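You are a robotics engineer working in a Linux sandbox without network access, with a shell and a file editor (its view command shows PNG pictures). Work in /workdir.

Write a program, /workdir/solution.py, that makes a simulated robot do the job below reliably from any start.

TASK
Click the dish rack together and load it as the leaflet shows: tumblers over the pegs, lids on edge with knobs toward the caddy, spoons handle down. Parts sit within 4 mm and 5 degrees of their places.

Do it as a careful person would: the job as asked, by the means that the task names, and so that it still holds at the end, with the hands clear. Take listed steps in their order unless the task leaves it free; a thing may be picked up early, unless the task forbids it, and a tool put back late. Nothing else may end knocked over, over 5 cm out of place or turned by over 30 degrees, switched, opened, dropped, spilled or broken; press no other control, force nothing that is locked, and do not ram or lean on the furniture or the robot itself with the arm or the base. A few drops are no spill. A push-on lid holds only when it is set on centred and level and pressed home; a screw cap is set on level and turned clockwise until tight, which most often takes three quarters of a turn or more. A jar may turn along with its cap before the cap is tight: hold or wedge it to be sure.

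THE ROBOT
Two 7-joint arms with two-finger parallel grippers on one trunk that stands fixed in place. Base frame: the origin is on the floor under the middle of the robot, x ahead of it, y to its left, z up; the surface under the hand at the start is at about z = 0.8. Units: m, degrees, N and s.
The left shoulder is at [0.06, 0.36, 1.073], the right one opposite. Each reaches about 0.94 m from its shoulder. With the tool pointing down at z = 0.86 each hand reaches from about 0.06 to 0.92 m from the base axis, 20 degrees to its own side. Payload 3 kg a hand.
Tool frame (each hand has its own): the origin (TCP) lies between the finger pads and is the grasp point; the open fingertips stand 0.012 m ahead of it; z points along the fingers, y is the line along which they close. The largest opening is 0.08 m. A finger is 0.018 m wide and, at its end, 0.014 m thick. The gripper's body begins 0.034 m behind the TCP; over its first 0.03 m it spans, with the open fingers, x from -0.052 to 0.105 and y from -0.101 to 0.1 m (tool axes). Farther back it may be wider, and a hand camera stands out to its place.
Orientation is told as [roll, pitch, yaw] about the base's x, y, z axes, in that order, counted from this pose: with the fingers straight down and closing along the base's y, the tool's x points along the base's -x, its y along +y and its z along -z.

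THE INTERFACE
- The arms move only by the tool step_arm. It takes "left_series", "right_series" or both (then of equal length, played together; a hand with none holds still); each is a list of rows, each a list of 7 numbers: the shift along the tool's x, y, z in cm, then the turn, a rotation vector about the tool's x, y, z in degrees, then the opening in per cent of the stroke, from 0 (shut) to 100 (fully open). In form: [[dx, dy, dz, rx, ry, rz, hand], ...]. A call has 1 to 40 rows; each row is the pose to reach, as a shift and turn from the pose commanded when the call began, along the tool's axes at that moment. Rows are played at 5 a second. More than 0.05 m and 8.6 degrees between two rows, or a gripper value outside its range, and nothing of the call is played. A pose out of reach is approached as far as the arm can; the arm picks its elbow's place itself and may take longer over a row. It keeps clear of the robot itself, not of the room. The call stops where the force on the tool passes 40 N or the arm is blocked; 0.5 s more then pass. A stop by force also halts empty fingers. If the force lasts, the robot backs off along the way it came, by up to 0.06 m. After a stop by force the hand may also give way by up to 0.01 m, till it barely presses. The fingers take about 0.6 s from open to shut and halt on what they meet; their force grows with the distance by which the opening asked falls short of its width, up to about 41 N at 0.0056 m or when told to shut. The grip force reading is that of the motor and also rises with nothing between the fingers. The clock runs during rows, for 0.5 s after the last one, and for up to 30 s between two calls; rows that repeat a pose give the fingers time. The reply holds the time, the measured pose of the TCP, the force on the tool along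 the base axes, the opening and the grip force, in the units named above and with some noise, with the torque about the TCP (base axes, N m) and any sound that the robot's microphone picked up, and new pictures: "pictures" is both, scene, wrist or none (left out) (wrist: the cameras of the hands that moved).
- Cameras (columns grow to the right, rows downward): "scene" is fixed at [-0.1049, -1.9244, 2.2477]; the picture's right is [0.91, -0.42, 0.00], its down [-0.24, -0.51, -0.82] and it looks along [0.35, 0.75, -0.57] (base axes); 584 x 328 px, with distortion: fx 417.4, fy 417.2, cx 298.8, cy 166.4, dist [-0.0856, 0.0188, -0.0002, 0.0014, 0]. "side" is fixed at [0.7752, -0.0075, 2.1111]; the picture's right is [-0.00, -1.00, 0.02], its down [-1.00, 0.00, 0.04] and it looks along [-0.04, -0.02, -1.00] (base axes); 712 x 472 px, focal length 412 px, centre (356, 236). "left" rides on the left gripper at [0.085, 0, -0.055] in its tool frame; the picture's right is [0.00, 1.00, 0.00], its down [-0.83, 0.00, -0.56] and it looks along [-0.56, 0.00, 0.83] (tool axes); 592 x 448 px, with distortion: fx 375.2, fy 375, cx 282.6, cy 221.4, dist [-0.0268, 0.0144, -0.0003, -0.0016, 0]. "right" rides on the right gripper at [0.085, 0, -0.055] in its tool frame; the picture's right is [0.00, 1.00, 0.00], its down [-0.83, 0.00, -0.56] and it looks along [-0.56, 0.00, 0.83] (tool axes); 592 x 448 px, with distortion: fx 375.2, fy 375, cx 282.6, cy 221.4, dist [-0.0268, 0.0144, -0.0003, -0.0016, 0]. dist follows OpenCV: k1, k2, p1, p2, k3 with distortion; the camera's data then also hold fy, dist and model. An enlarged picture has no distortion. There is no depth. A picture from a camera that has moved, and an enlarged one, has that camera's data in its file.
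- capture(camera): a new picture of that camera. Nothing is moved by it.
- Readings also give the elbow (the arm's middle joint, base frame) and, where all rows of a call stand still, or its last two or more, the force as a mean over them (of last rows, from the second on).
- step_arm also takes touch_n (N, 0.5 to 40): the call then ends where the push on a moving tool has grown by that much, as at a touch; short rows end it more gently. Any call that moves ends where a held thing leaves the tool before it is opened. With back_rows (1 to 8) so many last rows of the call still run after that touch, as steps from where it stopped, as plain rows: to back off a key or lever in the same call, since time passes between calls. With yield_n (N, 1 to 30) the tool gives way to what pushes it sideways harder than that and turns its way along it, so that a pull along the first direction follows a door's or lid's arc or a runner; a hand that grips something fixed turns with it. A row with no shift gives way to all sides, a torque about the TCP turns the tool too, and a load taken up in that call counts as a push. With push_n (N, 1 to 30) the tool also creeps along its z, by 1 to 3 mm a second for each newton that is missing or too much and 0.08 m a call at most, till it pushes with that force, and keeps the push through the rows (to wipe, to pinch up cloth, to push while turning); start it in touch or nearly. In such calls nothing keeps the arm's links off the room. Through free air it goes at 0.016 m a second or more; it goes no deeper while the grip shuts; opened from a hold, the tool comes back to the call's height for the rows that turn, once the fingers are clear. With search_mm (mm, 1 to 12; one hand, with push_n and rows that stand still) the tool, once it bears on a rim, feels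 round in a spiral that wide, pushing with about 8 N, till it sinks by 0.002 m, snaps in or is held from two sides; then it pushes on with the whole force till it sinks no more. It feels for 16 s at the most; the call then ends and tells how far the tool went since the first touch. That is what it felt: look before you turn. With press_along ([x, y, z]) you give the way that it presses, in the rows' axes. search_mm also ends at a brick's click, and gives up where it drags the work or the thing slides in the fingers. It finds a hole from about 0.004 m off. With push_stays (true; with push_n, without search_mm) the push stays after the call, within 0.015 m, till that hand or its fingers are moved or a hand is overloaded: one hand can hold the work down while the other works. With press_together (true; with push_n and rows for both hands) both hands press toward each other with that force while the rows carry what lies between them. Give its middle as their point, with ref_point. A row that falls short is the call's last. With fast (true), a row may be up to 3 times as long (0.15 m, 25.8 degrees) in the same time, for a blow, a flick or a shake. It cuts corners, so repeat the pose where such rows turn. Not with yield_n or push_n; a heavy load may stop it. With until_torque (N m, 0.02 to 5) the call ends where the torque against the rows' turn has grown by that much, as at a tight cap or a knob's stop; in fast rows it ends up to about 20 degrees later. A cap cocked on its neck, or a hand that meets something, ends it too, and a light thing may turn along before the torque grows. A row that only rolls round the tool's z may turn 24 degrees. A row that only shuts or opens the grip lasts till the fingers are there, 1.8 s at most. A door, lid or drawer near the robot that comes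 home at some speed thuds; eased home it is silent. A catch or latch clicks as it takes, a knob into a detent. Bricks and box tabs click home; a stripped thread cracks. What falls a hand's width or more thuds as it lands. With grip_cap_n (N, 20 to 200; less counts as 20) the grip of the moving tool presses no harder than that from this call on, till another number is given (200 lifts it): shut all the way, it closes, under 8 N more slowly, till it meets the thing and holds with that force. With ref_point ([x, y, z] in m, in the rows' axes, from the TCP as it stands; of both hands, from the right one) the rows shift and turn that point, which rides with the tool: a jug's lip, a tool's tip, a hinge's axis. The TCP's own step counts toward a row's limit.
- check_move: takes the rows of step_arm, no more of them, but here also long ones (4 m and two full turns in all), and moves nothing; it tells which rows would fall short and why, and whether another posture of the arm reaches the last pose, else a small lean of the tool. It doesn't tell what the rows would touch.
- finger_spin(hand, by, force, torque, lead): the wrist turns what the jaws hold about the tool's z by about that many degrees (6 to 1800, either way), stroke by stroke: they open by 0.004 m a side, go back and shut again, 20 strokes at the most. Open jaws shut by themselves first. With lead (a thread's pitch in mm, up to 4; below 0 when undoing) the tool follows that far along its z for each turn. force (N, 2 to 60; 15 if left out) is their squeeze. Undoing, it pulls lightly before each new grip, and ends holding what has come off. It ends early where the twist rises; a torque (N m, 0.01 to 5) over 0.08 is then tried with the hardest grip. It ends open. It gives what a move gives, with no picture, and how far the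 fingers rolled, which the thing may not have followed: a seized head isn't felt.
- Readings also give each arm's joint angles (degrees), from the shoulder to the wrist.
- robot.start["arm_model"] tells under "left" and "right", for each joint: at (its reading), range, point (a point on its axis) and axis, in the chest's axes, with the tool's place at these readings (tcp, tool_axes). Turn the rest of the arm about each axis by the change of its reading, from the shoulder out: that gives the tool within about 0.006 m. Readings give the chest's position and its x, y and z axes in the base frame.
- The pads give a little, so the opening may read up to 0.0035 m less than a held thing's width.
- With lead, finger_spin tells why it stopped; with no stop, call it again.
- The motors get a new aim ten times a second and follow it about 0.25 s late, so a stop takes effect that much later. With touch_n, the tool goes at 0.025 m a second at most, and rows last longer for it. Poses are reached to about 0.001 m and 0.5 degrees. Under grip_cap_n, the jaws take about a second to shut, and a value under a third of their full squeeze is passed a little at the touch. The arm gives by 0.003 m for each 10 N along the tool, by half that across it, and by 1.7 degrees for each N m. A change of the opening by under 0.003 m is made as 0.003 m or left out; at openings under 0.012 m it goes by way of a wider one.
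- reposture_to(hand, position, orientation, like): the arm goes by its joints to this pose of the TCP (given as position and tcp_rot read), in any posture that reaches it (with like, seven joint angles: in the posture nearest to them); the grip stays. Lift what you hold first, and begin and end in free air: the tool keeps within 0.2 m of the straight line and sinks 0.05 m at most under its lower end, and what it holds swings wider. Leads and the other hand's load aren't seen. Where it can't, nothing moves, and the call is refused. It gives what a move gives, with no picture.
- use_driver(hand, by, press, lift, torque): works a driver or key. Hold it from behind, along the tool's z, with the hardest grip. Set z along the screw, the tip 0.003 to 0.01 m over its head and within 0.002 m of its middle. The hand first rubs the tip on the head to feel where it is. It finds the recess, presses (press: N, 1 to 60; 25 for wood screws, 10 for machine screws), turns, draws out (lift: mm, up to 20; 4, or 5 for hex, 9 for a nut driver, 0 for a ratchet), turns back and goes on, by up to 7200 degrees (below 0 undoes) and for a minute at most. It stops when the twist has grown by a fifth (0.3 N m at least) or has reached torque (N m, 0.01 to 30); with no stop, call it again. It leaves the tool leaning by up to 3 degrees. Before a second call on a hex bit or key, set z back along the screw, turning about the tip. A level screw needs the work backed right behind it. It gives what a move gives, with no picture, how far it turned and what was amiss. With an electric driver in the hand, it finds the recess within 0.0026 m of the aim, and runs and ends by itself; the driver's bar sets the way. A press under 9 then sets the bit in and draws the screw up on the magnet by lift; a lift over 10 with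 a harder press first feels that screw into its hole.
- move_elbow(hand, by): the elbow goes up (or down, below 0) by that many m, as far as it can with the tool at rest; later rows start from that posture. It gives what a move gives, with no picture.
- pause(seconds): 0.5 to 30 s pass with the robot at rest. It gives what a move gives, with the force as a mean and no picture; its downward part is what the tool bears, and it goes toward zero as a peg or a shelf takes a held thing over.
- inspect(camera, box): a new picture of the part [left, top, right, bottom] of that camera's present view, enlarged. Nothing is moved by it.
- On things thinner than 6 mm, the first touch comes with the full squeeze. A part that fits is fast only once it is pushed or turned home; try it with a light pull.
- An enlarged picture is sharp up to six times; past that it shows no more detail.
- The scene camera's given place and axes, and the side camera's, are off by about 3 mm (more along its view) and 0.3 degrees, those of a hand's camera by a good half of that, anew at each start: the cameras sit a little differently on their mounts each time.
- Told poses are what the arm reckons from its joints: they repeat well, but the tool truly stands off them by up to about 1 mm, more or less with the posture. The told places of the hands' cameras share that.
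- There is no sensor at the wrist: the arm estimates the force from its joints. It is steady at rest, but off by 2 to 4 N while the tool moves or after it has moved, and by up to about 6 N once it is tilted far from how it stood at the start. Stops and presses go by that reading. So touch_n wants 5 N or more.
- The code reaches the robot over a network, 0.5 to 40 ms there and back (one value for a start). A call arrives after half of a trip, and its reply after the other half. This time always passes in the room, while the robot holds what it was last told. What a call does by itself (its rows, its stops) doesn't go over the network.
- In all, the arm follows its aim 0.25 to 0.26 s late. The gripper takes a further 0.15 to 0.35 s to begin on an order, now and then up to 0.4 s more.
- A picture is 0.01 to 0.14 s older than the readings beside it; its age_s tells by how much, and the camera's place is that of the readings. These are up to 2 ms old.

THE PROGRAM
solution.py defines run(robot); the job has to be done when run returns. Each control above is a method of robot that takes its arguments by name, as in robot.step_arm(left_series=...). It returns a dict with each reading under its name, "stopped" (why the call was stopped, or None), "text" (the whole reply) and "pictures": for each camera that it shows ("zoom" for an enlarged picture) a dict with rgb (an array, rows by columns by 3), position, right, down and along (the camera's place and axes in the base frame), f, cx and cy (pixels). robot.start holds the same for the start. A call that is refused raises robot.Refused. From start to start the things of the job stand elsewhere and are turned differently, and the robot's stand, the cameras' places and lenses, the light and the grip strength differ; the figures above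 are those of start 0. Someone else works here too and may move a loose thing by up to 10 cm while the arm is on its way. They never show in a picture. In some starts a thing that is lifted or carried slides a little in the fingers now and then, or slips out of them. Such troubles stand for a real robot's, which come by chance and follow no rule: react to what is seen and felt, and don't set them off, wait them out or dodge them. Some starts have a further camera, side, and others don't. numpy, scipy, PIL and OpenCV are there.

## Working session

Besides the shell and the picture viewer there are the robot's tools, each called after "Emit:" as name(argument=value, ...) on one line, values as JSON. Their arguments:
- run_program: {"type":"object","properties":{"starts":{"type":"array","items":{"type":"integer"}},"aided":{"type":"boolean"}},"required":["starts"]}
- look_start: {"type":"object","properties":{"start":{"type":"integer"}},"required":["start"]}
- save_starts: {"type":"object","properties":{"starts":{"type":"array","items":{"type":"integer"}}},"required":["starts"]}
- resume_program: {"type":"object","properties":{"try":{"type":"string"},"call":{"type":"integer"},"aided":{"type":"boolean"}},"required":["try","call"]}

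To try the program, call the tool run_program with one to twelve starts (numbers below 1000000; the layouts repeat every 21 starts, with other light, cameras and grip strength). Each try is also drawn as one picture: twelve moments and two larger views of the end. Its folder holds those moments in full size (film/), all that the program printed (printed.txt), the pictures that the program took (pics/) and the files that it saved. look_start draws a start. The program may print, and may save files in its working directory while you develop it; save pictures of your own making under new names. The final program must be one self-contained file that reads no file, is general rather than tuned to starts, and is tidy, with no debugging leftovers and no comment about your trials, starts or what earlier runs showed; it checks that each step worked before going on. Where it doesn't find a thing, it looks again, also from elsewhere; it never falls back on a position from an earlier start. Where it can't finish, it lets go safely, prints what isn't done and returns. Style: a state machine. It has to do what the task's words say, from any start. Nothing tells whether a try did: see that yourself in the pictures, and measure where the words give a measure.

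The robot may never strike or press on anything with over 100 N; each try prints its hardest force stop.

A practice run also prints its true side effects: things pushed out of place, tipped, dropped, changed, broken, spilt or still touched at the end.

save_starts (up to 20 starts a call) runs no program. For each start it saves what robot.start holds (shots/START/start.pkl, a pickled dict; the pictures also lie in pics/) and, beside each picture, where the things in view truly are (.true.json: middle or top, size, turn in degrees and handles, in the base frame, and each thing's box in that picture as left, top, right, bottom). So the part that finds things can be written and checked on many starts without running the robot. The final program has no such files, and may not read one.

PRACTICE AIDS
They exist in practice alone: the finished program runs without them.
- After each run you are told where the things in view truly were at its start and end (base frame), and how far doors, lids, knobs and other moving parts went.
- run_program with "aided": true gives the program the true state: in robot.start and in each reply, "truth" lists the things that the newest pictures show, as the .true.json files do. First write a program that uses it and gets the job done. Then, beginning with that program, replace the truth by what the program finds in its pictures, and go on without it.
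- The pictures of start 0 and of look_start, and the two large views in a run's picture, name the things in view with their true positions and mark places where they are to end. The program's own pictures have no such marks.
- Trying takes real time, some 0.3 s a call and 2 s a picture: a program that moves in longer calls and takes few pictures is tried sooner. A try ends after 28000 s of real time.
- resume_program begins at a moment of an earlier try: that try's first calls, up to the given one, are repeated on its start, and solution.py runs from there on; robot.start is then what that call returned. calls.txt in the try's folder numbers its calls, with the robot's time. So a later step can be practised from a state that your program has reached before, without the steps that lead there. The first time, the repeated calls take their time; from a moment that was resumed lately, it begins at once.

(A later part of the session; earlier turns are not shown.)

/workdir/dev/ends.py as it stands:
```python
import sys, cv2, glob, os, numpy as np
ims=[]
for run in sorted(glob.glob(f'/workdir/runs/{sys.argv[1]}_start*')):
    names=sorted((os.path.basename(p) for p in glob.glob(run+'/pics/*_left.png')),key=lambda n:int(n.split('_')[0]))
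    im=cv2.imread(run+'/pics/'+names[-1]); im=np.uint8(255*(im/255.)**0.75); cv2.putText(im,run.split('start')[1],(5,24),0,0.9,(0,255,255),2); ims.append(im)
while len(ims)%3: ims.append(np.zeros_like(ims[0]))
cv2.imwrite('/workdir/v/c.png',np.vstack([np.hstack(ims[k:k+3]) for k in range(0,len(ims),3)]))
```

Emit:
run_program(starts=[378,379,380,381,382,383,384,385,386,387,388,389])

```text
start 378: the program ran to its end; ended at 1158 s after 763 calls; force stops 0; side effects: none; picture: runs/067_start378/film.png
truly, at the start (base frame, m): rack base middle [0.881, 0.0, 0.829], turned -80.0 degrees; small tumbler middle [0.47, -0.372, 0.844], turned -93.0 degrees; small tumbler middle [0.465, -0.477, 0.844], turned -93.0 degrees; small tumbler middle [0.46, -0.581, 0.844], turned -93.0 degrees; small tumbler middle [0.564, -0.376, 0.844], turned -93.0 degrees; small tumbler middle [0.56, -0.481, 0.844], turned -93.0 degrees; small tumbler middle [0.555, -0.586, 0.844], turned -93.0 degrees; rack basket middle [0.877, 0.356, 0.837], turned -93.0 degrees; large washed lid middle [0.859, -0.404, 0.823], turned -93.0 degrees; large washed lid middle [0.85, -0.589, 0.823], turned -93.0 degrees; small washed lid middle [0.691, -0.431, 0.823], turned -83.0 degrees; small washed lid middle [0.686, -0.593, 0.823], turned 11.0 degrees; spoon caddy middle [0.5, 0.463, 0.842], turned 51.0 degrees; red-handled spoon middle [0.528, 0.023, 0.805], turned 96.0 degrees; red-handled spoon middle [0.484, -0.047, 0.805], turned 91.0 degrees; red-handled spoon middle [0.545, -0.102, 0.805], turned 94.0 degrees
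truly, at the end (base frame, m): rack base middle [0.761, -0.011, 0.829], turned -4.0 degrees; small tumbler middle [0.809, -0.013, 0.854], turned -26.0 degrees; small tumbler middle [0.721, 0.093, 0.854], turned -85.0 degrees; small tumbler middle [0.705, -0.107, 0.854], turned 24.0 degrees; small tumbler middle [0.816, 0.086, 0.854], turned 10.0 degrees; small tumbler middle [0.802, -0.114, 0.854], turned -9.0 degrees; small tumbler middle [0.713, -0.007, 0.854], turned -38.0 degrees; rack basket middle [0.761, -0.012, 0.979], turned 176.0 degrees; large washed lid middle [0.77, 0.112, 1.04], turned 175.0 degrees; large washed lid middle [0.766, 0.042, 1.04], turned 175.0 degrees; small washed lid middle [0.76, -0.026, 1.023], turned 175.0 degrees; small washed lid middle [0.755, -0.096, 1.023], turned -4.0 degrees; spoon caddy middle [0.749, -0.166, 1.003], turned -5.0 degrees; red-handled spoon middle [0.711, -0.161, 1.045], turned 176.0 degrees; red-handled spoon middle [0.752, -0.165, 1.045], turned 176.0 degrees; red-handled spoon middle [0.83, -0.172, 1.045], turned 175.0 degrees
approach: the tumbler is no longer where it was
grasp: the spoon has left the hand
The rack is clicked together and loaded.

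start 379: the program ran to its end; ended at 1049 s after 650 calls; force stops 0; side effects: none; picture: runs/067_start379/film.png
truly, at the start (base frame, m): rack base middle [0.874, -0.021, 0.829], turned -97.0 degrees; small tumbler middle [0.469, -0.418, 0.844], turned -91.0 degrees; small tumbler middle [0.468, -0.523, 0.844], turned -91.0 degrees; small tumbler middle [0.467, -0.628, 0.844], turned -91.0 degrees; small tumbler middle [0.564, -0.419, 0.844], turned -91.0 degrees; small tumbler middle [0.563, -0.524, 0.844], turned -91.0 degrees; small tumbler middle [0.562, -0.629, 0.844], turned -91.0 degrees; rack basket middle [0.831, 0.325, 0.837], turned -174.0 degrees; large washed lid middle [0.859, -0.438, 0.823], turned -91.0 degrees; large washed lid middle [0.857, -0.623, 0.823], turned -91.0 degrees; small washed lid middle [0.692, -0.324, 0.822], turned 110.0 degrees; small washed lid middle [0.687, -0.606, 0.823], turned -91.0 degrees; spoon caddy middle [0.572, 0.456, 0.842], turned -94.0 degrees; red-handled spoon middle [0.518, 0.041, 0.805], turned 89.0 degrees; red-handled spoon middle [0.54, -0.039, 0.805], turned 82.0 degrees; red-handled spoon middle [0.5, -0.111, 0.805], turned 95.0 degrees
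truly, at the end (base frame, m): rack base middle [0.77, -0.07, 0.829], turned 176.0 degrees; small tumbler middle [0.818, -0.073, 0.854], turned 10.0 degrees; small tumbler middle [0.729, 0.034, 0.854], turned -81.0 degrees; small tumbler middle [0.714, -0.167, 0.854], turned 25.0 degrees; small tumbler middle [0.825, 0.028, 0.854], turned -170.0 degrees; small tumbler middle [0.81, -0.173, 0.854], turned -7.0 degrees; small tumbler middle [0.722, -0.066, 0.854], turned -81.0 degrees; rack basket middle [0.77, -0.071, 0.979], turned 176.0 degrees; large washed lid middle [0.778, 0.053, 1.04], turned 176.0 degrees; large washed lid middle [0.774, -0.017, 1.04], turned 174.0 degrees; small washed lid middle [0.769, -0.085, 1.023], turned -4.0 degrees; small washed lid middle [0.764, -0.155, 1.023], turned 174.0 degrees; spoon caddy middle [0.76, -0.227, 1.003], turned 176.0 degrees; red-handled spoon middle [0.679, -0.22, 1.045], turned 176.0 degrees; red-handled spoon middle [0.719, -0.223, 1.045], turned 176.0 degrees; red-handled spoon middle [0.759, -0.225, 1.045], turned 176.0 degrees
carry: the base has left the hand
The rack is clicked together and loaded.

start 380: the program ran to its end; ended at 1051 s after 649 calls; force stops 0; side effects: none; picture: runs/067_start380/film.png
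truly, at the start (base frame, m): rack base middle [0.745, -0.071, 0.829], turned 171.0 degrees; small tumbler middle [0.46, -0.369, 0.844], turned -91.0 degrees; small tumbler middle [0.458, -0.474, 0.844], turned -91.0 degrees; small tumbler middle [0.456, -0.579, 0.844], turned -91.0 degrees; small tumbler middle [0.555, -0.371, 0.844], turned -91.0 degrees; small tumbler middle [0.553, -0.476, 0.844], turned -91.0 degrees; small tumbler middle [0.551, -0.581, 0.844], turned -91.0 degrees; rack basket middle [0.904, 0.353, 0.837], turned -160.0 degrees; large washed lid middle [0.85, -0.391, 0.823], turned -91.0 degrees; large washed lid middle [0.846, -0.576, 0.823], turned -91.0 degrees; small washed lid middle [0.679, -0.393, 0.823], turned -91.0 degrees; small washed lid middle [0.684, -0.632, 0.823], turned 10.0 degrees; spoon caddy middle [0.605, 0.473, 0.842], turned 0.0 degrees; red-handled spoon middle [0.486, 0.096, 0.805], turned 83.0 degrees; red-handled spoon middle [0.512, 0.024, 0.805], turned 95.0 degrees; red-handled spoon middle [0.512, -0.044, 0.805], turned 89.0 degrees
truly, at the end (base frame, m): rack base middle [0.761, -0.078, 0.829], turned 176.0 degrees; small tumbler middle [0.809, -0.08, 0.854], turned 9.0 degrees; small tumbler middle [0.719, 0.025, 0.854], turned -113.0 degrees; small tumbler middle [0.705, -0.176, 0.854], turned 12.0 degrees; small tumbler middle [0.815, 0.019, 0.854], turned -155.0 degrees; small tumbler middle [0.803, -0.18, 0.854], turned -19.0 degrees; small tumbler middle [0.713, -0.075, 0.854], turned -81.0 degrees; rack basket middle [0.761, -0.078, 0.979], turned 177.0 degrees; large washed lid middle [0.768, 0.046, 1.04], turned 177.0 degrees; large washed lid middle [0.764, -0.024, 1.04], turned 176.0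 degrees; small washed lid middle [0.76, -0.093, 1.023], turned 176.0 degrees; small washed lid middle [0.756, -0.163, 1.023], turned -3.0 degrees; spoon caddy middle [0.752, -0.234, 1.003], turned -3.0 degrees; red-handled spoon middle [0.672, -0.228, 1.045], turned 177.0 degrees; red-handled spoon middle [0.711, -0.231, 1.045], turned 177.0 degrees; red-handled spoon middle [0.753, -0.234, 1.045], turned 177.0 degrees
The rack is clicked together and loaded.

start 381: the program ran to its end; ended at 1297 s after 808 calls; force stops 0; side effects: none; picture: runs/067_start381/film.png
truly, at the start (base frame, m): rack base middle [0.797, -0.098, 0.829], turned -163.0 degrees; small tumbler middle [0.467, -0.405, 0.844], turned -91.0 degrees; small tumbler middle [0.464, -0.51, 0.844], turned -91.0 degrees; small tumbler middle [0.461, -0.615, 0.844], turned -91.0 degrees; small tumbler middle [0.562, -0.408, 0.844], turned -91.0 degrees; small tumbler middle [0.559, -0.513, 0.844], turned -91.0 degrees; small tumbler middle [0.556, -0.618, 0.844], turned -91.0 degrees; rack basket middle [0.726, 0.358, 0.837], turned 177.0 degrees; large washed lid middle [0.856, -0.43, 0.823], turned -91.0 degrees; large washed lid middle [0.851, -0.615, 0.823], turned -91.0 degrees; small washed lid middle [0.686, -0.431, 0.823], turned -91.0 degrees; small washed lid middle [0.682, -0.596, 0.823], turned -91.0 degrees; spoon caddy middle [0.517, 0.431, 0.842], turned -63.0 degrees; red-handled spoon middle [0.5, 0.044, 0.805], turned 92.0 degrees; red-handled spoon middle [0.526, -0.021, 0.805], turned 100.0 degrees; red-handled spoon middle [0.516, -0.099, 0.805], turned 99.0 degrees
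truly, at the end (base frame, m): rack base middle [0.761, -0.1, 0.829], turned 176.0 degrees; small tumbler middle [0.808, -0.103, 0.854], turned 9.0 degrees; small tumbler middle [0.72, 0.003, 0.854], turned -107.0 degrees; small tumbler middle [0.706, -0.197, 0.854], turned 21.0 degrees; small tumbler middle [0.816, -0.004, 0.854], turned -139.0 degrees; small tumbler middle [0.801, -0.202, 0.854], turned -20.0 degrees; small tumbler middle [0.713, -0.097, 0.854], turned -74.0 degrees; rack basket middle [0.762, -0.101, 0.979], turned 176.0 degrees; large washed lid middle [0.77, 0.022, 1.04], turned 176.0 degrees; large washed lid middle [0.765, -0.047, 1.04], turned 175.0 degrees; small washed lid middle [0.76, -0.116, 1.023], turned 174.0 degrees; small washed lid middle [0.756, -0.186, 1.023], turned 170.0 degrees; spoon caddy middle [0.753, -0.256, 1.003], turned 176.0 degrees; red-handled spoon middle [0.671, -0.25, 1.045], turned 177.0 degrees; red-handled spoon middle [0.713, -0.252, 1.045], turned 2.0 degrees; red-handled spoon middle [0.752, -0.256, 1.045], turned 176.0 degrees
grasp: the tumbler has left the hand
carry: the spoon has left the hand
The rack is clicked together and loaded.

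start 382: the program ran to its end; ended at 1353 s after 824 calls; force stops 0; side effects: none; picture: runs/067_start382/film.png
truly, at the start (base frame, m): rack base middle [0.736, -0.169, 0.829], turned -175.0 degrees; small tumbler middle [0.477, -0.473, 0.844], turned -89.0 degrees; small tumbler middle [0.48, -0.578, 0.844], turned -89.0 degrees; small tumbler middle [0.482, -0.683, 0.844], turned -89.0 degrees; small tumbler middle [0.572, -0.471, 0.844], turned -89.0 degrees; small tumbler middle [0.575, -0.576, 0.844], turned -89.0 degrees; small tumbler middle [0.577, -0.681, 0.844], turned -89.0 degrees; rack basket middle [0.919, 0.285, 0.837], turned -25.0 degrees; large washed lid middle [0.868, -0.48, 0.823], turned -89.0 degrees; large washed lid middle [0.872, -0.665, 0.823], turned -89.0 degrees; small washed lid middle [0.698, -0.488, 0.823], turned -89.0 degrees; small washed lid middle [0.712, -0.685, 0.823], turned 84.0 degrees; spoon caddy middle [0.537, 0.394, 0.842], turned -158.0 degrees; red-handled spoon middle [0.496, -0.016, 0.805], turned 103.0 degrees; red-handled spoon middle [0.507, -0.089, 0.805], turned 91.0 degrees; red-handled spoon middle [0.499, -0.152, 0.805], turned 83.0 degrees
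truly, at the end (base frame, m): rack base middle [0.767, -0.11, 0.829], turned 178.0 degrees; small tumbler middle [0.814, -0.112, 0.854], turned -72.0 degrees; small tumbler middle [0.722, -0.008, 0.854], turned -76.0 degrees; small tumbler middle [0.715, -0.208, 0.854], turned 16.0 degrees; small tumbler middle [0.819, -0.01, 0.854], turned -151.0 degrees; small tumbler middle [0.811, -0.212, 0.854], turned -123.0 degrees; small tumbler middle [0.719, -0.108, 0.854], turned -63.0 degrees; rack basket middle [0.767, -0.11, 0.979], turned 178.0 degrees; large washed lid middle [0.771, 0.014, 1.04], turned 177.0 degrees; large washed lid middle [0.768, -0.056, 1.04], turned 177.0 degrees; small washed lid middle [0.767, -0.125, 1.023], turned 177.0 degrees; small washed lid middle [0.764, -0.195, 1.023], turned -4.0 degrees; spoon caddy middle [0.762, -0.266, 1.003], turned 178.0 degrees; red-handled spoon middle [0.682, -0.262, 1.045], turned 179.0 degrees; red-handled spoon middle [0.722, -0.262, 1.045], turned 179.0 degrees; red-handled spoon middle [0.762, -0.266, 1.045], turned 178.0 degrees
carry: the tumbler has left the hand
grasp: the basket has left the hand
grasp: the spoon has left the hand
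grasp: the spoon has left the hand
The rack is clicked together and loaded.

start 383: the program ran to its end; ended at 1260 s after 777 calls; force stops 0; side effects: none; picture: runs/067_start383/film.png
truly, at the start (base frame, m): rack base middle [0.813, -0.056, 0.829], turned -79.0 degrees; small tumbler middle [0.463, -0.438, 0.844], turned -87.0 degrees; small tumbler middle [0.468, -0.543, 0.844], turned -87.0 degrees; small tumbler middle [0.474, -0.648, 0.844], turned -87.0 degrees; small tumbler middle [0.557, -0.433, 0.844], turned -87.0 degrees; small tumbler middle [0.563, -0.538, 0.844], turned -87.0 degrees; small tumbler middle [0.568, -0.643, 0.844], turned -87.0 degrees; rack basket middle [0.944, 0.343, 0.837], turned -57.0 degrees; large washed lid middle [0.848, -0.325, 0.822], turned 7.0 degrees; large washed lid middle [0.867, -0.662, 0.823], turned -171.0 degrees; small washed lid middle [0.683, -0.447, 0.823], turned -87.0 degrees; small washed lid middle [0.675, -0.626, 0.823], turned -175.0 degrees; spoon caddy middle [0.494, 0.451, 0.842], turned 52.0 degrees; red-handled spoon middle [0.495, 0.025, 0.805], turned 98.0 degrees; red-handled spoon middle [0.52, -0.048, 0.805], turned 94.0 degrees; red-handled spoon middle [0.507, -0.115, 0.805], turned 88.0 degrees
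truly, at the end (base frame, m): rack base middle [0.761, -0.05, 0.829], turned -4.0 degrees; small tumbler middle [0.809, -0.053, 0.854], turned -4.0 degrees; small tumbler middle [0.72, 0.054, 0.854], turned -78.0 degrees; small tumbler middle [0.706, -0.146, 0.854], turned 26.0 degrees; small tumbler middle [0.816, 0.046, 0.854], turned -165.0 degrees; small tumbler middle [0.803, -0.152, 0.854], turned -16.0 degrees; small tumbler middle [0.714, -0.047, 0.854], turned -74.0 degrees; rack basket middle [0.762, -0.051, 0.979], turned 176.0 degrees; large washed lid middle [0.771, 0.073, 1.04], turned 172.0 degrees; large washed lid middle [0.766, 0.004, 1.04], turned 177.0 degrees; small washed lid middle [0.761, -0.066, 1.023], turned 175.0 degrees; small washed lid middle [0.757, -0.136, 1.023], turned 176.0 degrees; spoon caddy middle [0.751, -0.205, 1.003], turned -4.0 degrees; red-handled spoon middle [0.67, -0.198, 1.045], turned 176.0 degrees; red-handled spoon middle [0.712, -0.202, 1.045], turned 170.0 degrees; red-handled spoon middle [0.749, -0.204, 1.045], turned 176.0 degrees
grasp: the tumbler has left the hand
approach: the tumbler is no longer where it was
carry: the spoon has left the hand
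The rack is clicked together and loaded.

start 384: the program ran to its end; ended at 1050 s after 622 calls; force stops 0; side effects: none; picture: runs/067_start384/film.png
truly, at the start (base frame, m): rack base middle [0.884, -0.117, 0.829], turned 109.0 degrees; small tumbler middle [0.457, -0.474, 0.844], turned -91.0 degrees; small tumbler middle [0.455, -0.579, 0.844], turned -91.0 degrees; small tumbler middle [0.453, -0.684, 0.844], turned -91.0 degrees; small tumbler middle [0.552, -0.476, 0.844], turned -91.0 degrees; small tumbler middle [0.55, -0.581, 0.844], turned -91.0 degrees; small tumbler middle [0.548, -0.686, 0.844], turned -91.0 degrees; rack basket middle [0.906, 0.239, 0.837], turned 75.0 degrees; large washed lid middle [0.846, -0.497, 0.823], turned -91.0 degrees; large washed lid middle [0.856, -0.677, 0.823], turned 84.0 degrees; small washed lid middle [0.676, -0.499, 0.823], turned -91.0 degrees; small washed lid middle [0.656, -0.692, 0.823], turned -94.0 degrees; spoon caddy middle [0.527, 0.317, 0.842], turned 164.0 degrees; red-handled spoon middle [0.538, -0.071, 0.805], turned 94.0 degrees; red-handled spoon middle [0.547, -0.143, 0.805], turned 85.0 degrees; red-handled spoon middle [0.509, -0.21, 0.805], turned 89.0 degrees
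truly, at the end (base frame, m): rack base middle [0.77, -0.111, 0.829], turned -4.0 degrees; small tumbler middle [0.818, -0.113, 0.854], turned 9.0 degrees; small tumbler middle [0.729, -0.007, 0.854], turned -80.0 degrees; small tumbler middle [0.715, -0.209, 0.854], turned 25.0 degrees; small tumbler middle [0.824, -0.014, 0.854], turned -154.0 degrees; small tumbler middle [0.811, -0.214, 0.854], turned -18.0 degrees; small tumbler middle [0.723, -0.107, 0.854], turned -64.0 degrees; rack basket middle [0.771, -0.112, 0.979], turned 176.0 degrees; large washed lid middle [0.779, 0.012, 1.04], turned 176.0 degrees; large washed lid middle [0.774, -0.059, 1.04], turned -5.0 degrees; small washed lid middle [0.77, -0.127, 1.023], turned 174.0 degrees; small washed lid middle [0.765, -0.197, 1.023], turned 173.0 degrees; spoon caddy middle [0.761, -0.268, 1.003], turned 176.0 degrees; red-handled spoon middle [0.683, -0.263, 1.045], turned 177.0 degrees; red-handled spoon middle [0.803, -0.271, 1.045], turned 176.0 degrees; red-handled spoon middle [0.763, -0.267, 1.045], turned 177.0 degrees
The rack is clicked together and loaded.

start 385: the program ran to its end; ended at 1218 s after 736 calls; force stops 0; side effects: none; picture: runs/067_start385/film.png
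truly, at the start (base frame, m): rack base middle [0.881, -0.051, 0.829], turned 87.0 degrees; small tumbler middle [0.469, -0.415, 0.844], turned -88.0 degrees; small tumbler middle [0.473, -0.52, 0.844], turned -88.0 degrees; small tumbler middle [0.477, -0.625, 0.844], turned -88.0 degrees; small tumbler middle [0.564, -0.412, 0.844], turned -88.0 degrees; small tumbler middle [0.568, -0.516, 0.844], turned -88.0 degrees; small tumbler middle [0.572, -0.621, 0.844], turned -88.0 degrees; rack basket middle [0.844, 0.265, 0.837], turned 104.0 degrees; large washed lid middle [0.86, -0.416, 0.823], turned -88.0 degrees; large washed lid middle [0.866, -0.601, 0.823], turned -88.0 degrees; small washed lid middle [0.69, -0.427, 0.823], turned -88.0 degrees; small washed lid middle [0.696, -0.592, 0.823], turned -88.0 degrees; spoon caddy middle [0.506, 0.419, 0.842], turned -63.0 degrees; red-handled spoon middle [0.512, 0.03, 0.805], turned 90.0 degrees; red-handled spoon middle [0.52, -0.027, 0.805], turned 84.0 degrees; red-handled spoon middle [0.543, -0.098, 0.805], turned 100.0 degrees
truly, at the end (base frame, m): rack base middle [0.782, -0.1, 0.829], turned 0.0 degrees; small tumbler middle [0.829, -0.099, 0.854], turned 16.0 degrees; small tumbler middle [0.735, 0.002, 0.854], turned -87.0 degrees; small tumbler middle [0.733, -0.201, 0.854], turned 17.0 degrees; small tumbler middle [0.831, 0.001, 0.854], turned -163.0 degrees; small tumbler middle [0.831, -0.201, 0.854], turned -14.0 degrees; small tumbler middle [0.734, -0.1, 0.854], turned -76.0 degrees; rack basket middle [0.782, -0.101, 0.979], turned 180.0 degrees; large washed lid middle [0.782, 0.023, 1.04], turned -180.0 degrees; large washed lid middle [0.782, -0.047, 1.04], turned 179.0 degrees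; small washed lid middle [0.782, -0.116, 1.023], turned 179.0 degrees; small washed lid middle [0.782, -0.186, 1.023], turned 178.0 degrees; spoon caddy middle [0.783, -0.257, 1.003], turned -180.0 degrees; red-handled spoon middle [0.701, -0.257, 1.045], turned -179.0 degrees; red-handled spoon middle [0.742, -0.255, 1.045], turned -179.0 degrees; red-handled spoon middle [0.783, -0.256, 1.045], turned -180.0 degrees
grasp: the large lid has left the hand
The rack is clicked together and loaded.

start 386: the program ran to its end; ended at 1300 s after 787 calls; force stops 0; side effects: none; picture: runs/067_start386/film.png
truly, at the start (base frame, m): rack base middle [0.726, -0.098, 0.829], turned -180.0 degrees; small tumbler middle [0.466, -0.378, 0.844], turned -92.0 degrees; small tumbler middle [0.463, -0.483, 0.844], turned -92.0 degrees; small tumbler middle [0.46, -0.588, 0.844], turned -92.0 degrees; small tumbler middle [0.561, -0.38, 0.844], turned -92.0 degrees; small tumbler middle [0.558, -0.485, 0.844], turned -92.0 degrees; small tumbler middle [0.555, -0.59, 0.844], turned -92.0 degrees; rack basket middle [0.814, 0.363, 0.837], turned 162.0 degrees; large washed lid middle [0.855, -0.404, 0.823], turned -92.0 degrees; large washed lid middle [0.85, -0.589, 0.823], turned -92.0 degrees; small washed lid middle [0.697, -0.37, 0.823], turned -7.0 degrees; small washed lid middle [0.68, -0.569, 0.823], turned -92.0 degrees; spoon caddy middle [0.565, 0.466, 0.842], turned -66.0 degrees; red-handled spoon middle [0.509, 0.036, 0.805], turned 82.0 degrees; red-handled spoon middle [0.509, -0.032, 0.805], turned 94.0 degrees; red-handled spoon middle [0.504, -0.105, 0.805], turned 93.0 degrees
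truly, at the end (base frame, m): rack base middle [0.76, -0.08, 0.829], turned 176.0 degrees; small tumbler middle [0.808, -0.082, 0.854], turned 10.0 degrees; small tumbler middle [0.72, 0.025, 0.854], turned -103.0 degrees; small tumbler middle [0.706, -0.178, 0.854], turned 111.0 degrees; small tumbler middle [0.816, 0.017, 0.854], turned -155.0 degrees; small tumbler middle [0.802, -0.183, 0.854], turned -24.0 degrees; small tumbler middle [0.713, -0.076, 0.854], turned -81.0 degrees; rack basket middle [0.762, -0.081, 0.979], turned 176.0 degrees; large washed lid middle [0.77, 0.043, 1.04], turned 176.0 degrees; large washed lid middle [0.765, -0.027, 1.04], turned 175.0 degrees; small washed lid middle [0.76, -0.095, 1.023], turned 175.0 degrees; small washed lid middle [0.756, -0.165, 1.023], turned 172.0 degrees; spoon caddy middle [0.751, -0.237, 1.003], turned 176.0 degrees; red-handled spoon middle [0.671, -0.23, 1.045], turned 176.0 degrees; red-handled spoon middle [0.711, -0.233, 1.045], turned 176.0 degrees; red-handled spoon middle [0.752, -0.236, 1.045], turned 177.0 degrees
grasp: the tumbler has left the hand
carry: the tumbler has left the hand
approach: the large lid is no longer where it was
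The rack is clicked together and loaded.

start 387: the program ran to its end; ended at 1000 s after 618 calls; force stops 0; side effects: none; picture: runs/067_start387/film.png
truly, at the start (base frame, m): rack base middle [0.801, -0.079, 0.829], turned 174.0 degrees; small tumbler middle [0.472, -0.402, 0.844], turned -88.0 degrees; small tumbler middle [0.474, -0.507, 0.844], turned -88.0 degrees; small tumbler middle [0.477, -0.612, 0.844], turned -88.0 degrees; small tumbler middle [0.567, -0.4, 0.844], turned -88.0 degrees; small tumbler middle [0.569, -0.505, 0.844], turned -88.0 degrees; small tumbler middle [0.572, -0.61, 0.844], turned -88.0 degrees; rack basket middle [0.89, 0.345, 0.837], turned -179.0 degrees; large washed lid middle [0.862, -0.407, 0.823], turned -88.0 degrees; large washed lid middle [0.869, -0.666, 0.823], turned -179.0 degrees; small washed lid middle [0.692, -0.381, 0.823], turned -178.0 degrees; small washed lid middle [0.696, -0.581, 0.823], turned -88.0 degrees; spoon caddy middle [0.593, 0.481, 0.842], turned -138.0 degrees; red-handled spoon middle [0.562, 0.023, 0.805], turned 82.0 degrees; red-handled spoon middle [0.52, -0.039, 0.805], turned 88.0 degrees; red-handled spoon middle [0.491, -0.099, 0.805], turned 86.0 degrees
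truly, at the end (base frame, m): rack base middle [0.771, -0.09, 0.829], turned 176.0 degrees; small tumbler middle [0.819, -0.093, 0.854], turned 13.0 degrees; small tumbler middle [0.73, 0.014, 0.854], turned -78.0 degrees; small tumbler middle [0.717, -0.188, 0.854], turned 27.0 degrees; small tumbler middle [0.826, 0.007, 0.854], turned -167.0 degrees; small tumbler middle [0.812, -0.193, 0.854], turned -18.0 degrees; small tumbler middle [0.723, -0.087, 0.854], turned -78.0 degrees; rack basket middle [0.772, -0.091, 0.979], turned 176.0 degrees; large washed lid middle [0.78, 0.032, 1.04], turned 176.0 degrees; large washed lid middle [0.776, -0.037, 1.04], turned 178.0 degrees; small washed lid middle [0.771, -0.106, 1.023], turned -7.0 degrees; small washed lid middle [0.766, -0.176, 1.023], turned 172.0 degrees; spoon caddy middle [0.762, -0.247, 1.003], turned 176.0 degrees; red-handled spoon middle [0.682, -0.241, 1.045], turned 176.0 degrees; red-handled spoon middle [0.722, -0.244, 1.045], turned 176.0 degrees; red-handled spoon middle [0.762, -0.246, 1.045], turned 176.0 degrees
The rack is clicked together and loaded.

start 388: the program ran to its end; ended at 1221 s after 732 calls; force stops 0; side effects: none; picture: runs/067_start388/film.png
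truly, at the start (base frame, m): rack base middle [0.833, -0.039, 0.829], turned -104.0 degrees; small tumbler middle [0.45, -0.441, 0.844], turned -90.0 degrees; small tumbler middle [0.451, -0.546, 0.844], turned -90.0 degrees; small tumbler middle [0.452, -0.651, 0.844], turned -90.0 degrees; small tumbler middle [0.545, -0.44, 0.844], turned -90.0 degrees; small tumbler middle [0.546, -0.545, 0.844], turned -90.0 degrees; small tumbler middle [0.547, -0.65, 0.844], turned -90.0 degrees; rack basket middle [0.845, 0.35, 0.837], turned -176.0 degrees; large washed lid middle [0.86, -0.335, 0.822], turned -86.0 degrees; large washed lid middle [0.842, -0.637, 0.823], turned -90.0 degrees; small washed lid middle [0.7, -0.362, 0.823], turned 1.0 degrees; small washed lid middle [0.672, -0.624, 0.823], turned -90.0 degrees; spoon caddy middle [0.543, 0.402, 0.842], turned 81.0 degrees; red-handled spoon middle [0.509, 0.029, 0.805], turned 94.0 degrees; red-handled spoon middle [0.523, -0.045, 0.805], turned 95.0 degrees; red-handled spoon middle [0.525, -0.11, 0.805], turned 84.0 degrees
truly, at the end (base frame, m): rack base middle [0.759, -0.052, 0.829], turned 176.0 degrees; small tumbler middle [0.807, -0.056, 0.854], turned 24.0 degrees; small tumbler middle [0.719, 0.05, 0.854], turned -78.0 degrees; small tumbler middle [0.704, -0.149, 0.854], turned 29.0 degrees; small tumbler middle [0.814, 0.044, 0.854], turned -168.0 degrees; small tumbler middle [0.799, -0.156, 0.854], turned 0.0 degrees; small tumbler middle [0.712, -0.049, 0.854], turned -64.0 degrees; rack basket middle [0.76, -0.053, 0.979], turned 176.0 degrees; large washed lid middle [0.769, 0.07, 1.04], turned 176.0 degrees; large washed lid middle [0.764, 0.0, 1.04], turned 174.0 degrees; small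 washed lid middle [0.759, -0.068, 1.023], turned -3.0 degrees; small washed lid middle [0.754, -0.138, 1.023], turned 171.0 degrees; spoon caddy middle [0.749, -0.209, 1.003], turned -5.0 degrees; red-handled spoon middle [0.671, -0.201, 1.045], turned 177.0 degrees; red-handled spoon middle [0.711, -0.206, 1.045], turned 175.0 degrees; red-handled spoon middle [0.79, -0.212, 1.045], turned 175.0 degrees
insert: the small lid has left the hand
The rack is clicked together and loaded.

start 389: the program ran to its end; ended at 1010 s after 628 calls; force stops 0; side effects: none; picture: runs/067_start389/film.png
truly, at the start (base frame, m): rack base middle [0.785, -0.135, 0.829], turned -172.0 degrees; small tumbler middle [0.47, -0.467, 0.844], turned -88.0 degrees; small tumbler middle [0.473, -0.572, 0.844], turned -88.0 degrees; small tumbler middle [0.477, -0.677, 0.844], turned -88.0 degrees; small tumbler middle [0.565, -0.464, 0.844], turned -88.0 degrees; small tumbler middle [0.568, -0.569, 0.844], turned -88.0 degrees; small tumbler middle [0.572, -0.674, 0.844], turned -88.0 degrees; rack basket middle [0.899, 0.313, 0.837], turned -84.0 degrees; large washed lid middle [0.86, -0.469, 0.823], turned -88.0 degrees; large washed lid middle [0.866, -0.654, 0.823], turned -88.0 degrees; small washed lid middle [0.687, -0.45, 0.823], turned 70.0 degrees; small washed lid middle [0.689, -0.623, 0.823], turned -102.0 degrees; spoon caddy middle [0.576, 0.383, 0.842], turned -151.0 degrees; red-handled spoon middle [0.525, -0.017, 0.805], turned 101.0 degrees; red-handled spoon middle [0.485, -0.098, 0.805], turned 87.0 degrees; red-handled spoon middle [0.533, -0.154, 0.805], turned 89.0 degrees
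truly, at the end (base frame, m): rack base middle [0.761, -0.098, 0.829], turned 176.0 degrees; small tumbler middle [0.809, -0.1, 0.854], turned 14.0 degrees; small tumbler middle [0.72, 0.006, 0.854], turned -77.0 degrees; small tumbler middle [0.706, -0.194, 0.854], turned 14.0 degrees; small tumbler middle [0.816, -0.001, 0.854], turned -152.0 degrees; small tumbler middle [0.801, -0.202, 0.854], turned -122.0 degrees; small tumbler middle [0.714, -0.095, 0.854], turned -66.0 degrees; rack basket middle [0.762, -0.099, 0.979], turned 176.0 degrees; large washed lid middle [0.77, 0.025, 1.04], turned 176.0 degrees; large washed lid middle [0.766, -0.045, 1.04], turned 175.0 degrees; small washed lid middle [0.761, -0.114, 1.023], turned -4.0 degrees; small washed lid middle [0.756, -0.184, 1.023], turned 173.0 degrees; spoon caddy middle [0.751, -0.255, 1.003], turned 176.0 degrees; red-handled spoon middle [0.671, -0.248, 1.045], turned 176.0 degrees; red-handled spoon middle [0.712, -0.251, 1.045], turned 176.0 degrees; red-handled spoon middle [0.831, -0.259, 1.045], turned 177.0 degrees
The rack is clicked together and loaded.
```

```bash
cd /workdir && python3 dev/ends.py 067
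```

```text
(no output)
```

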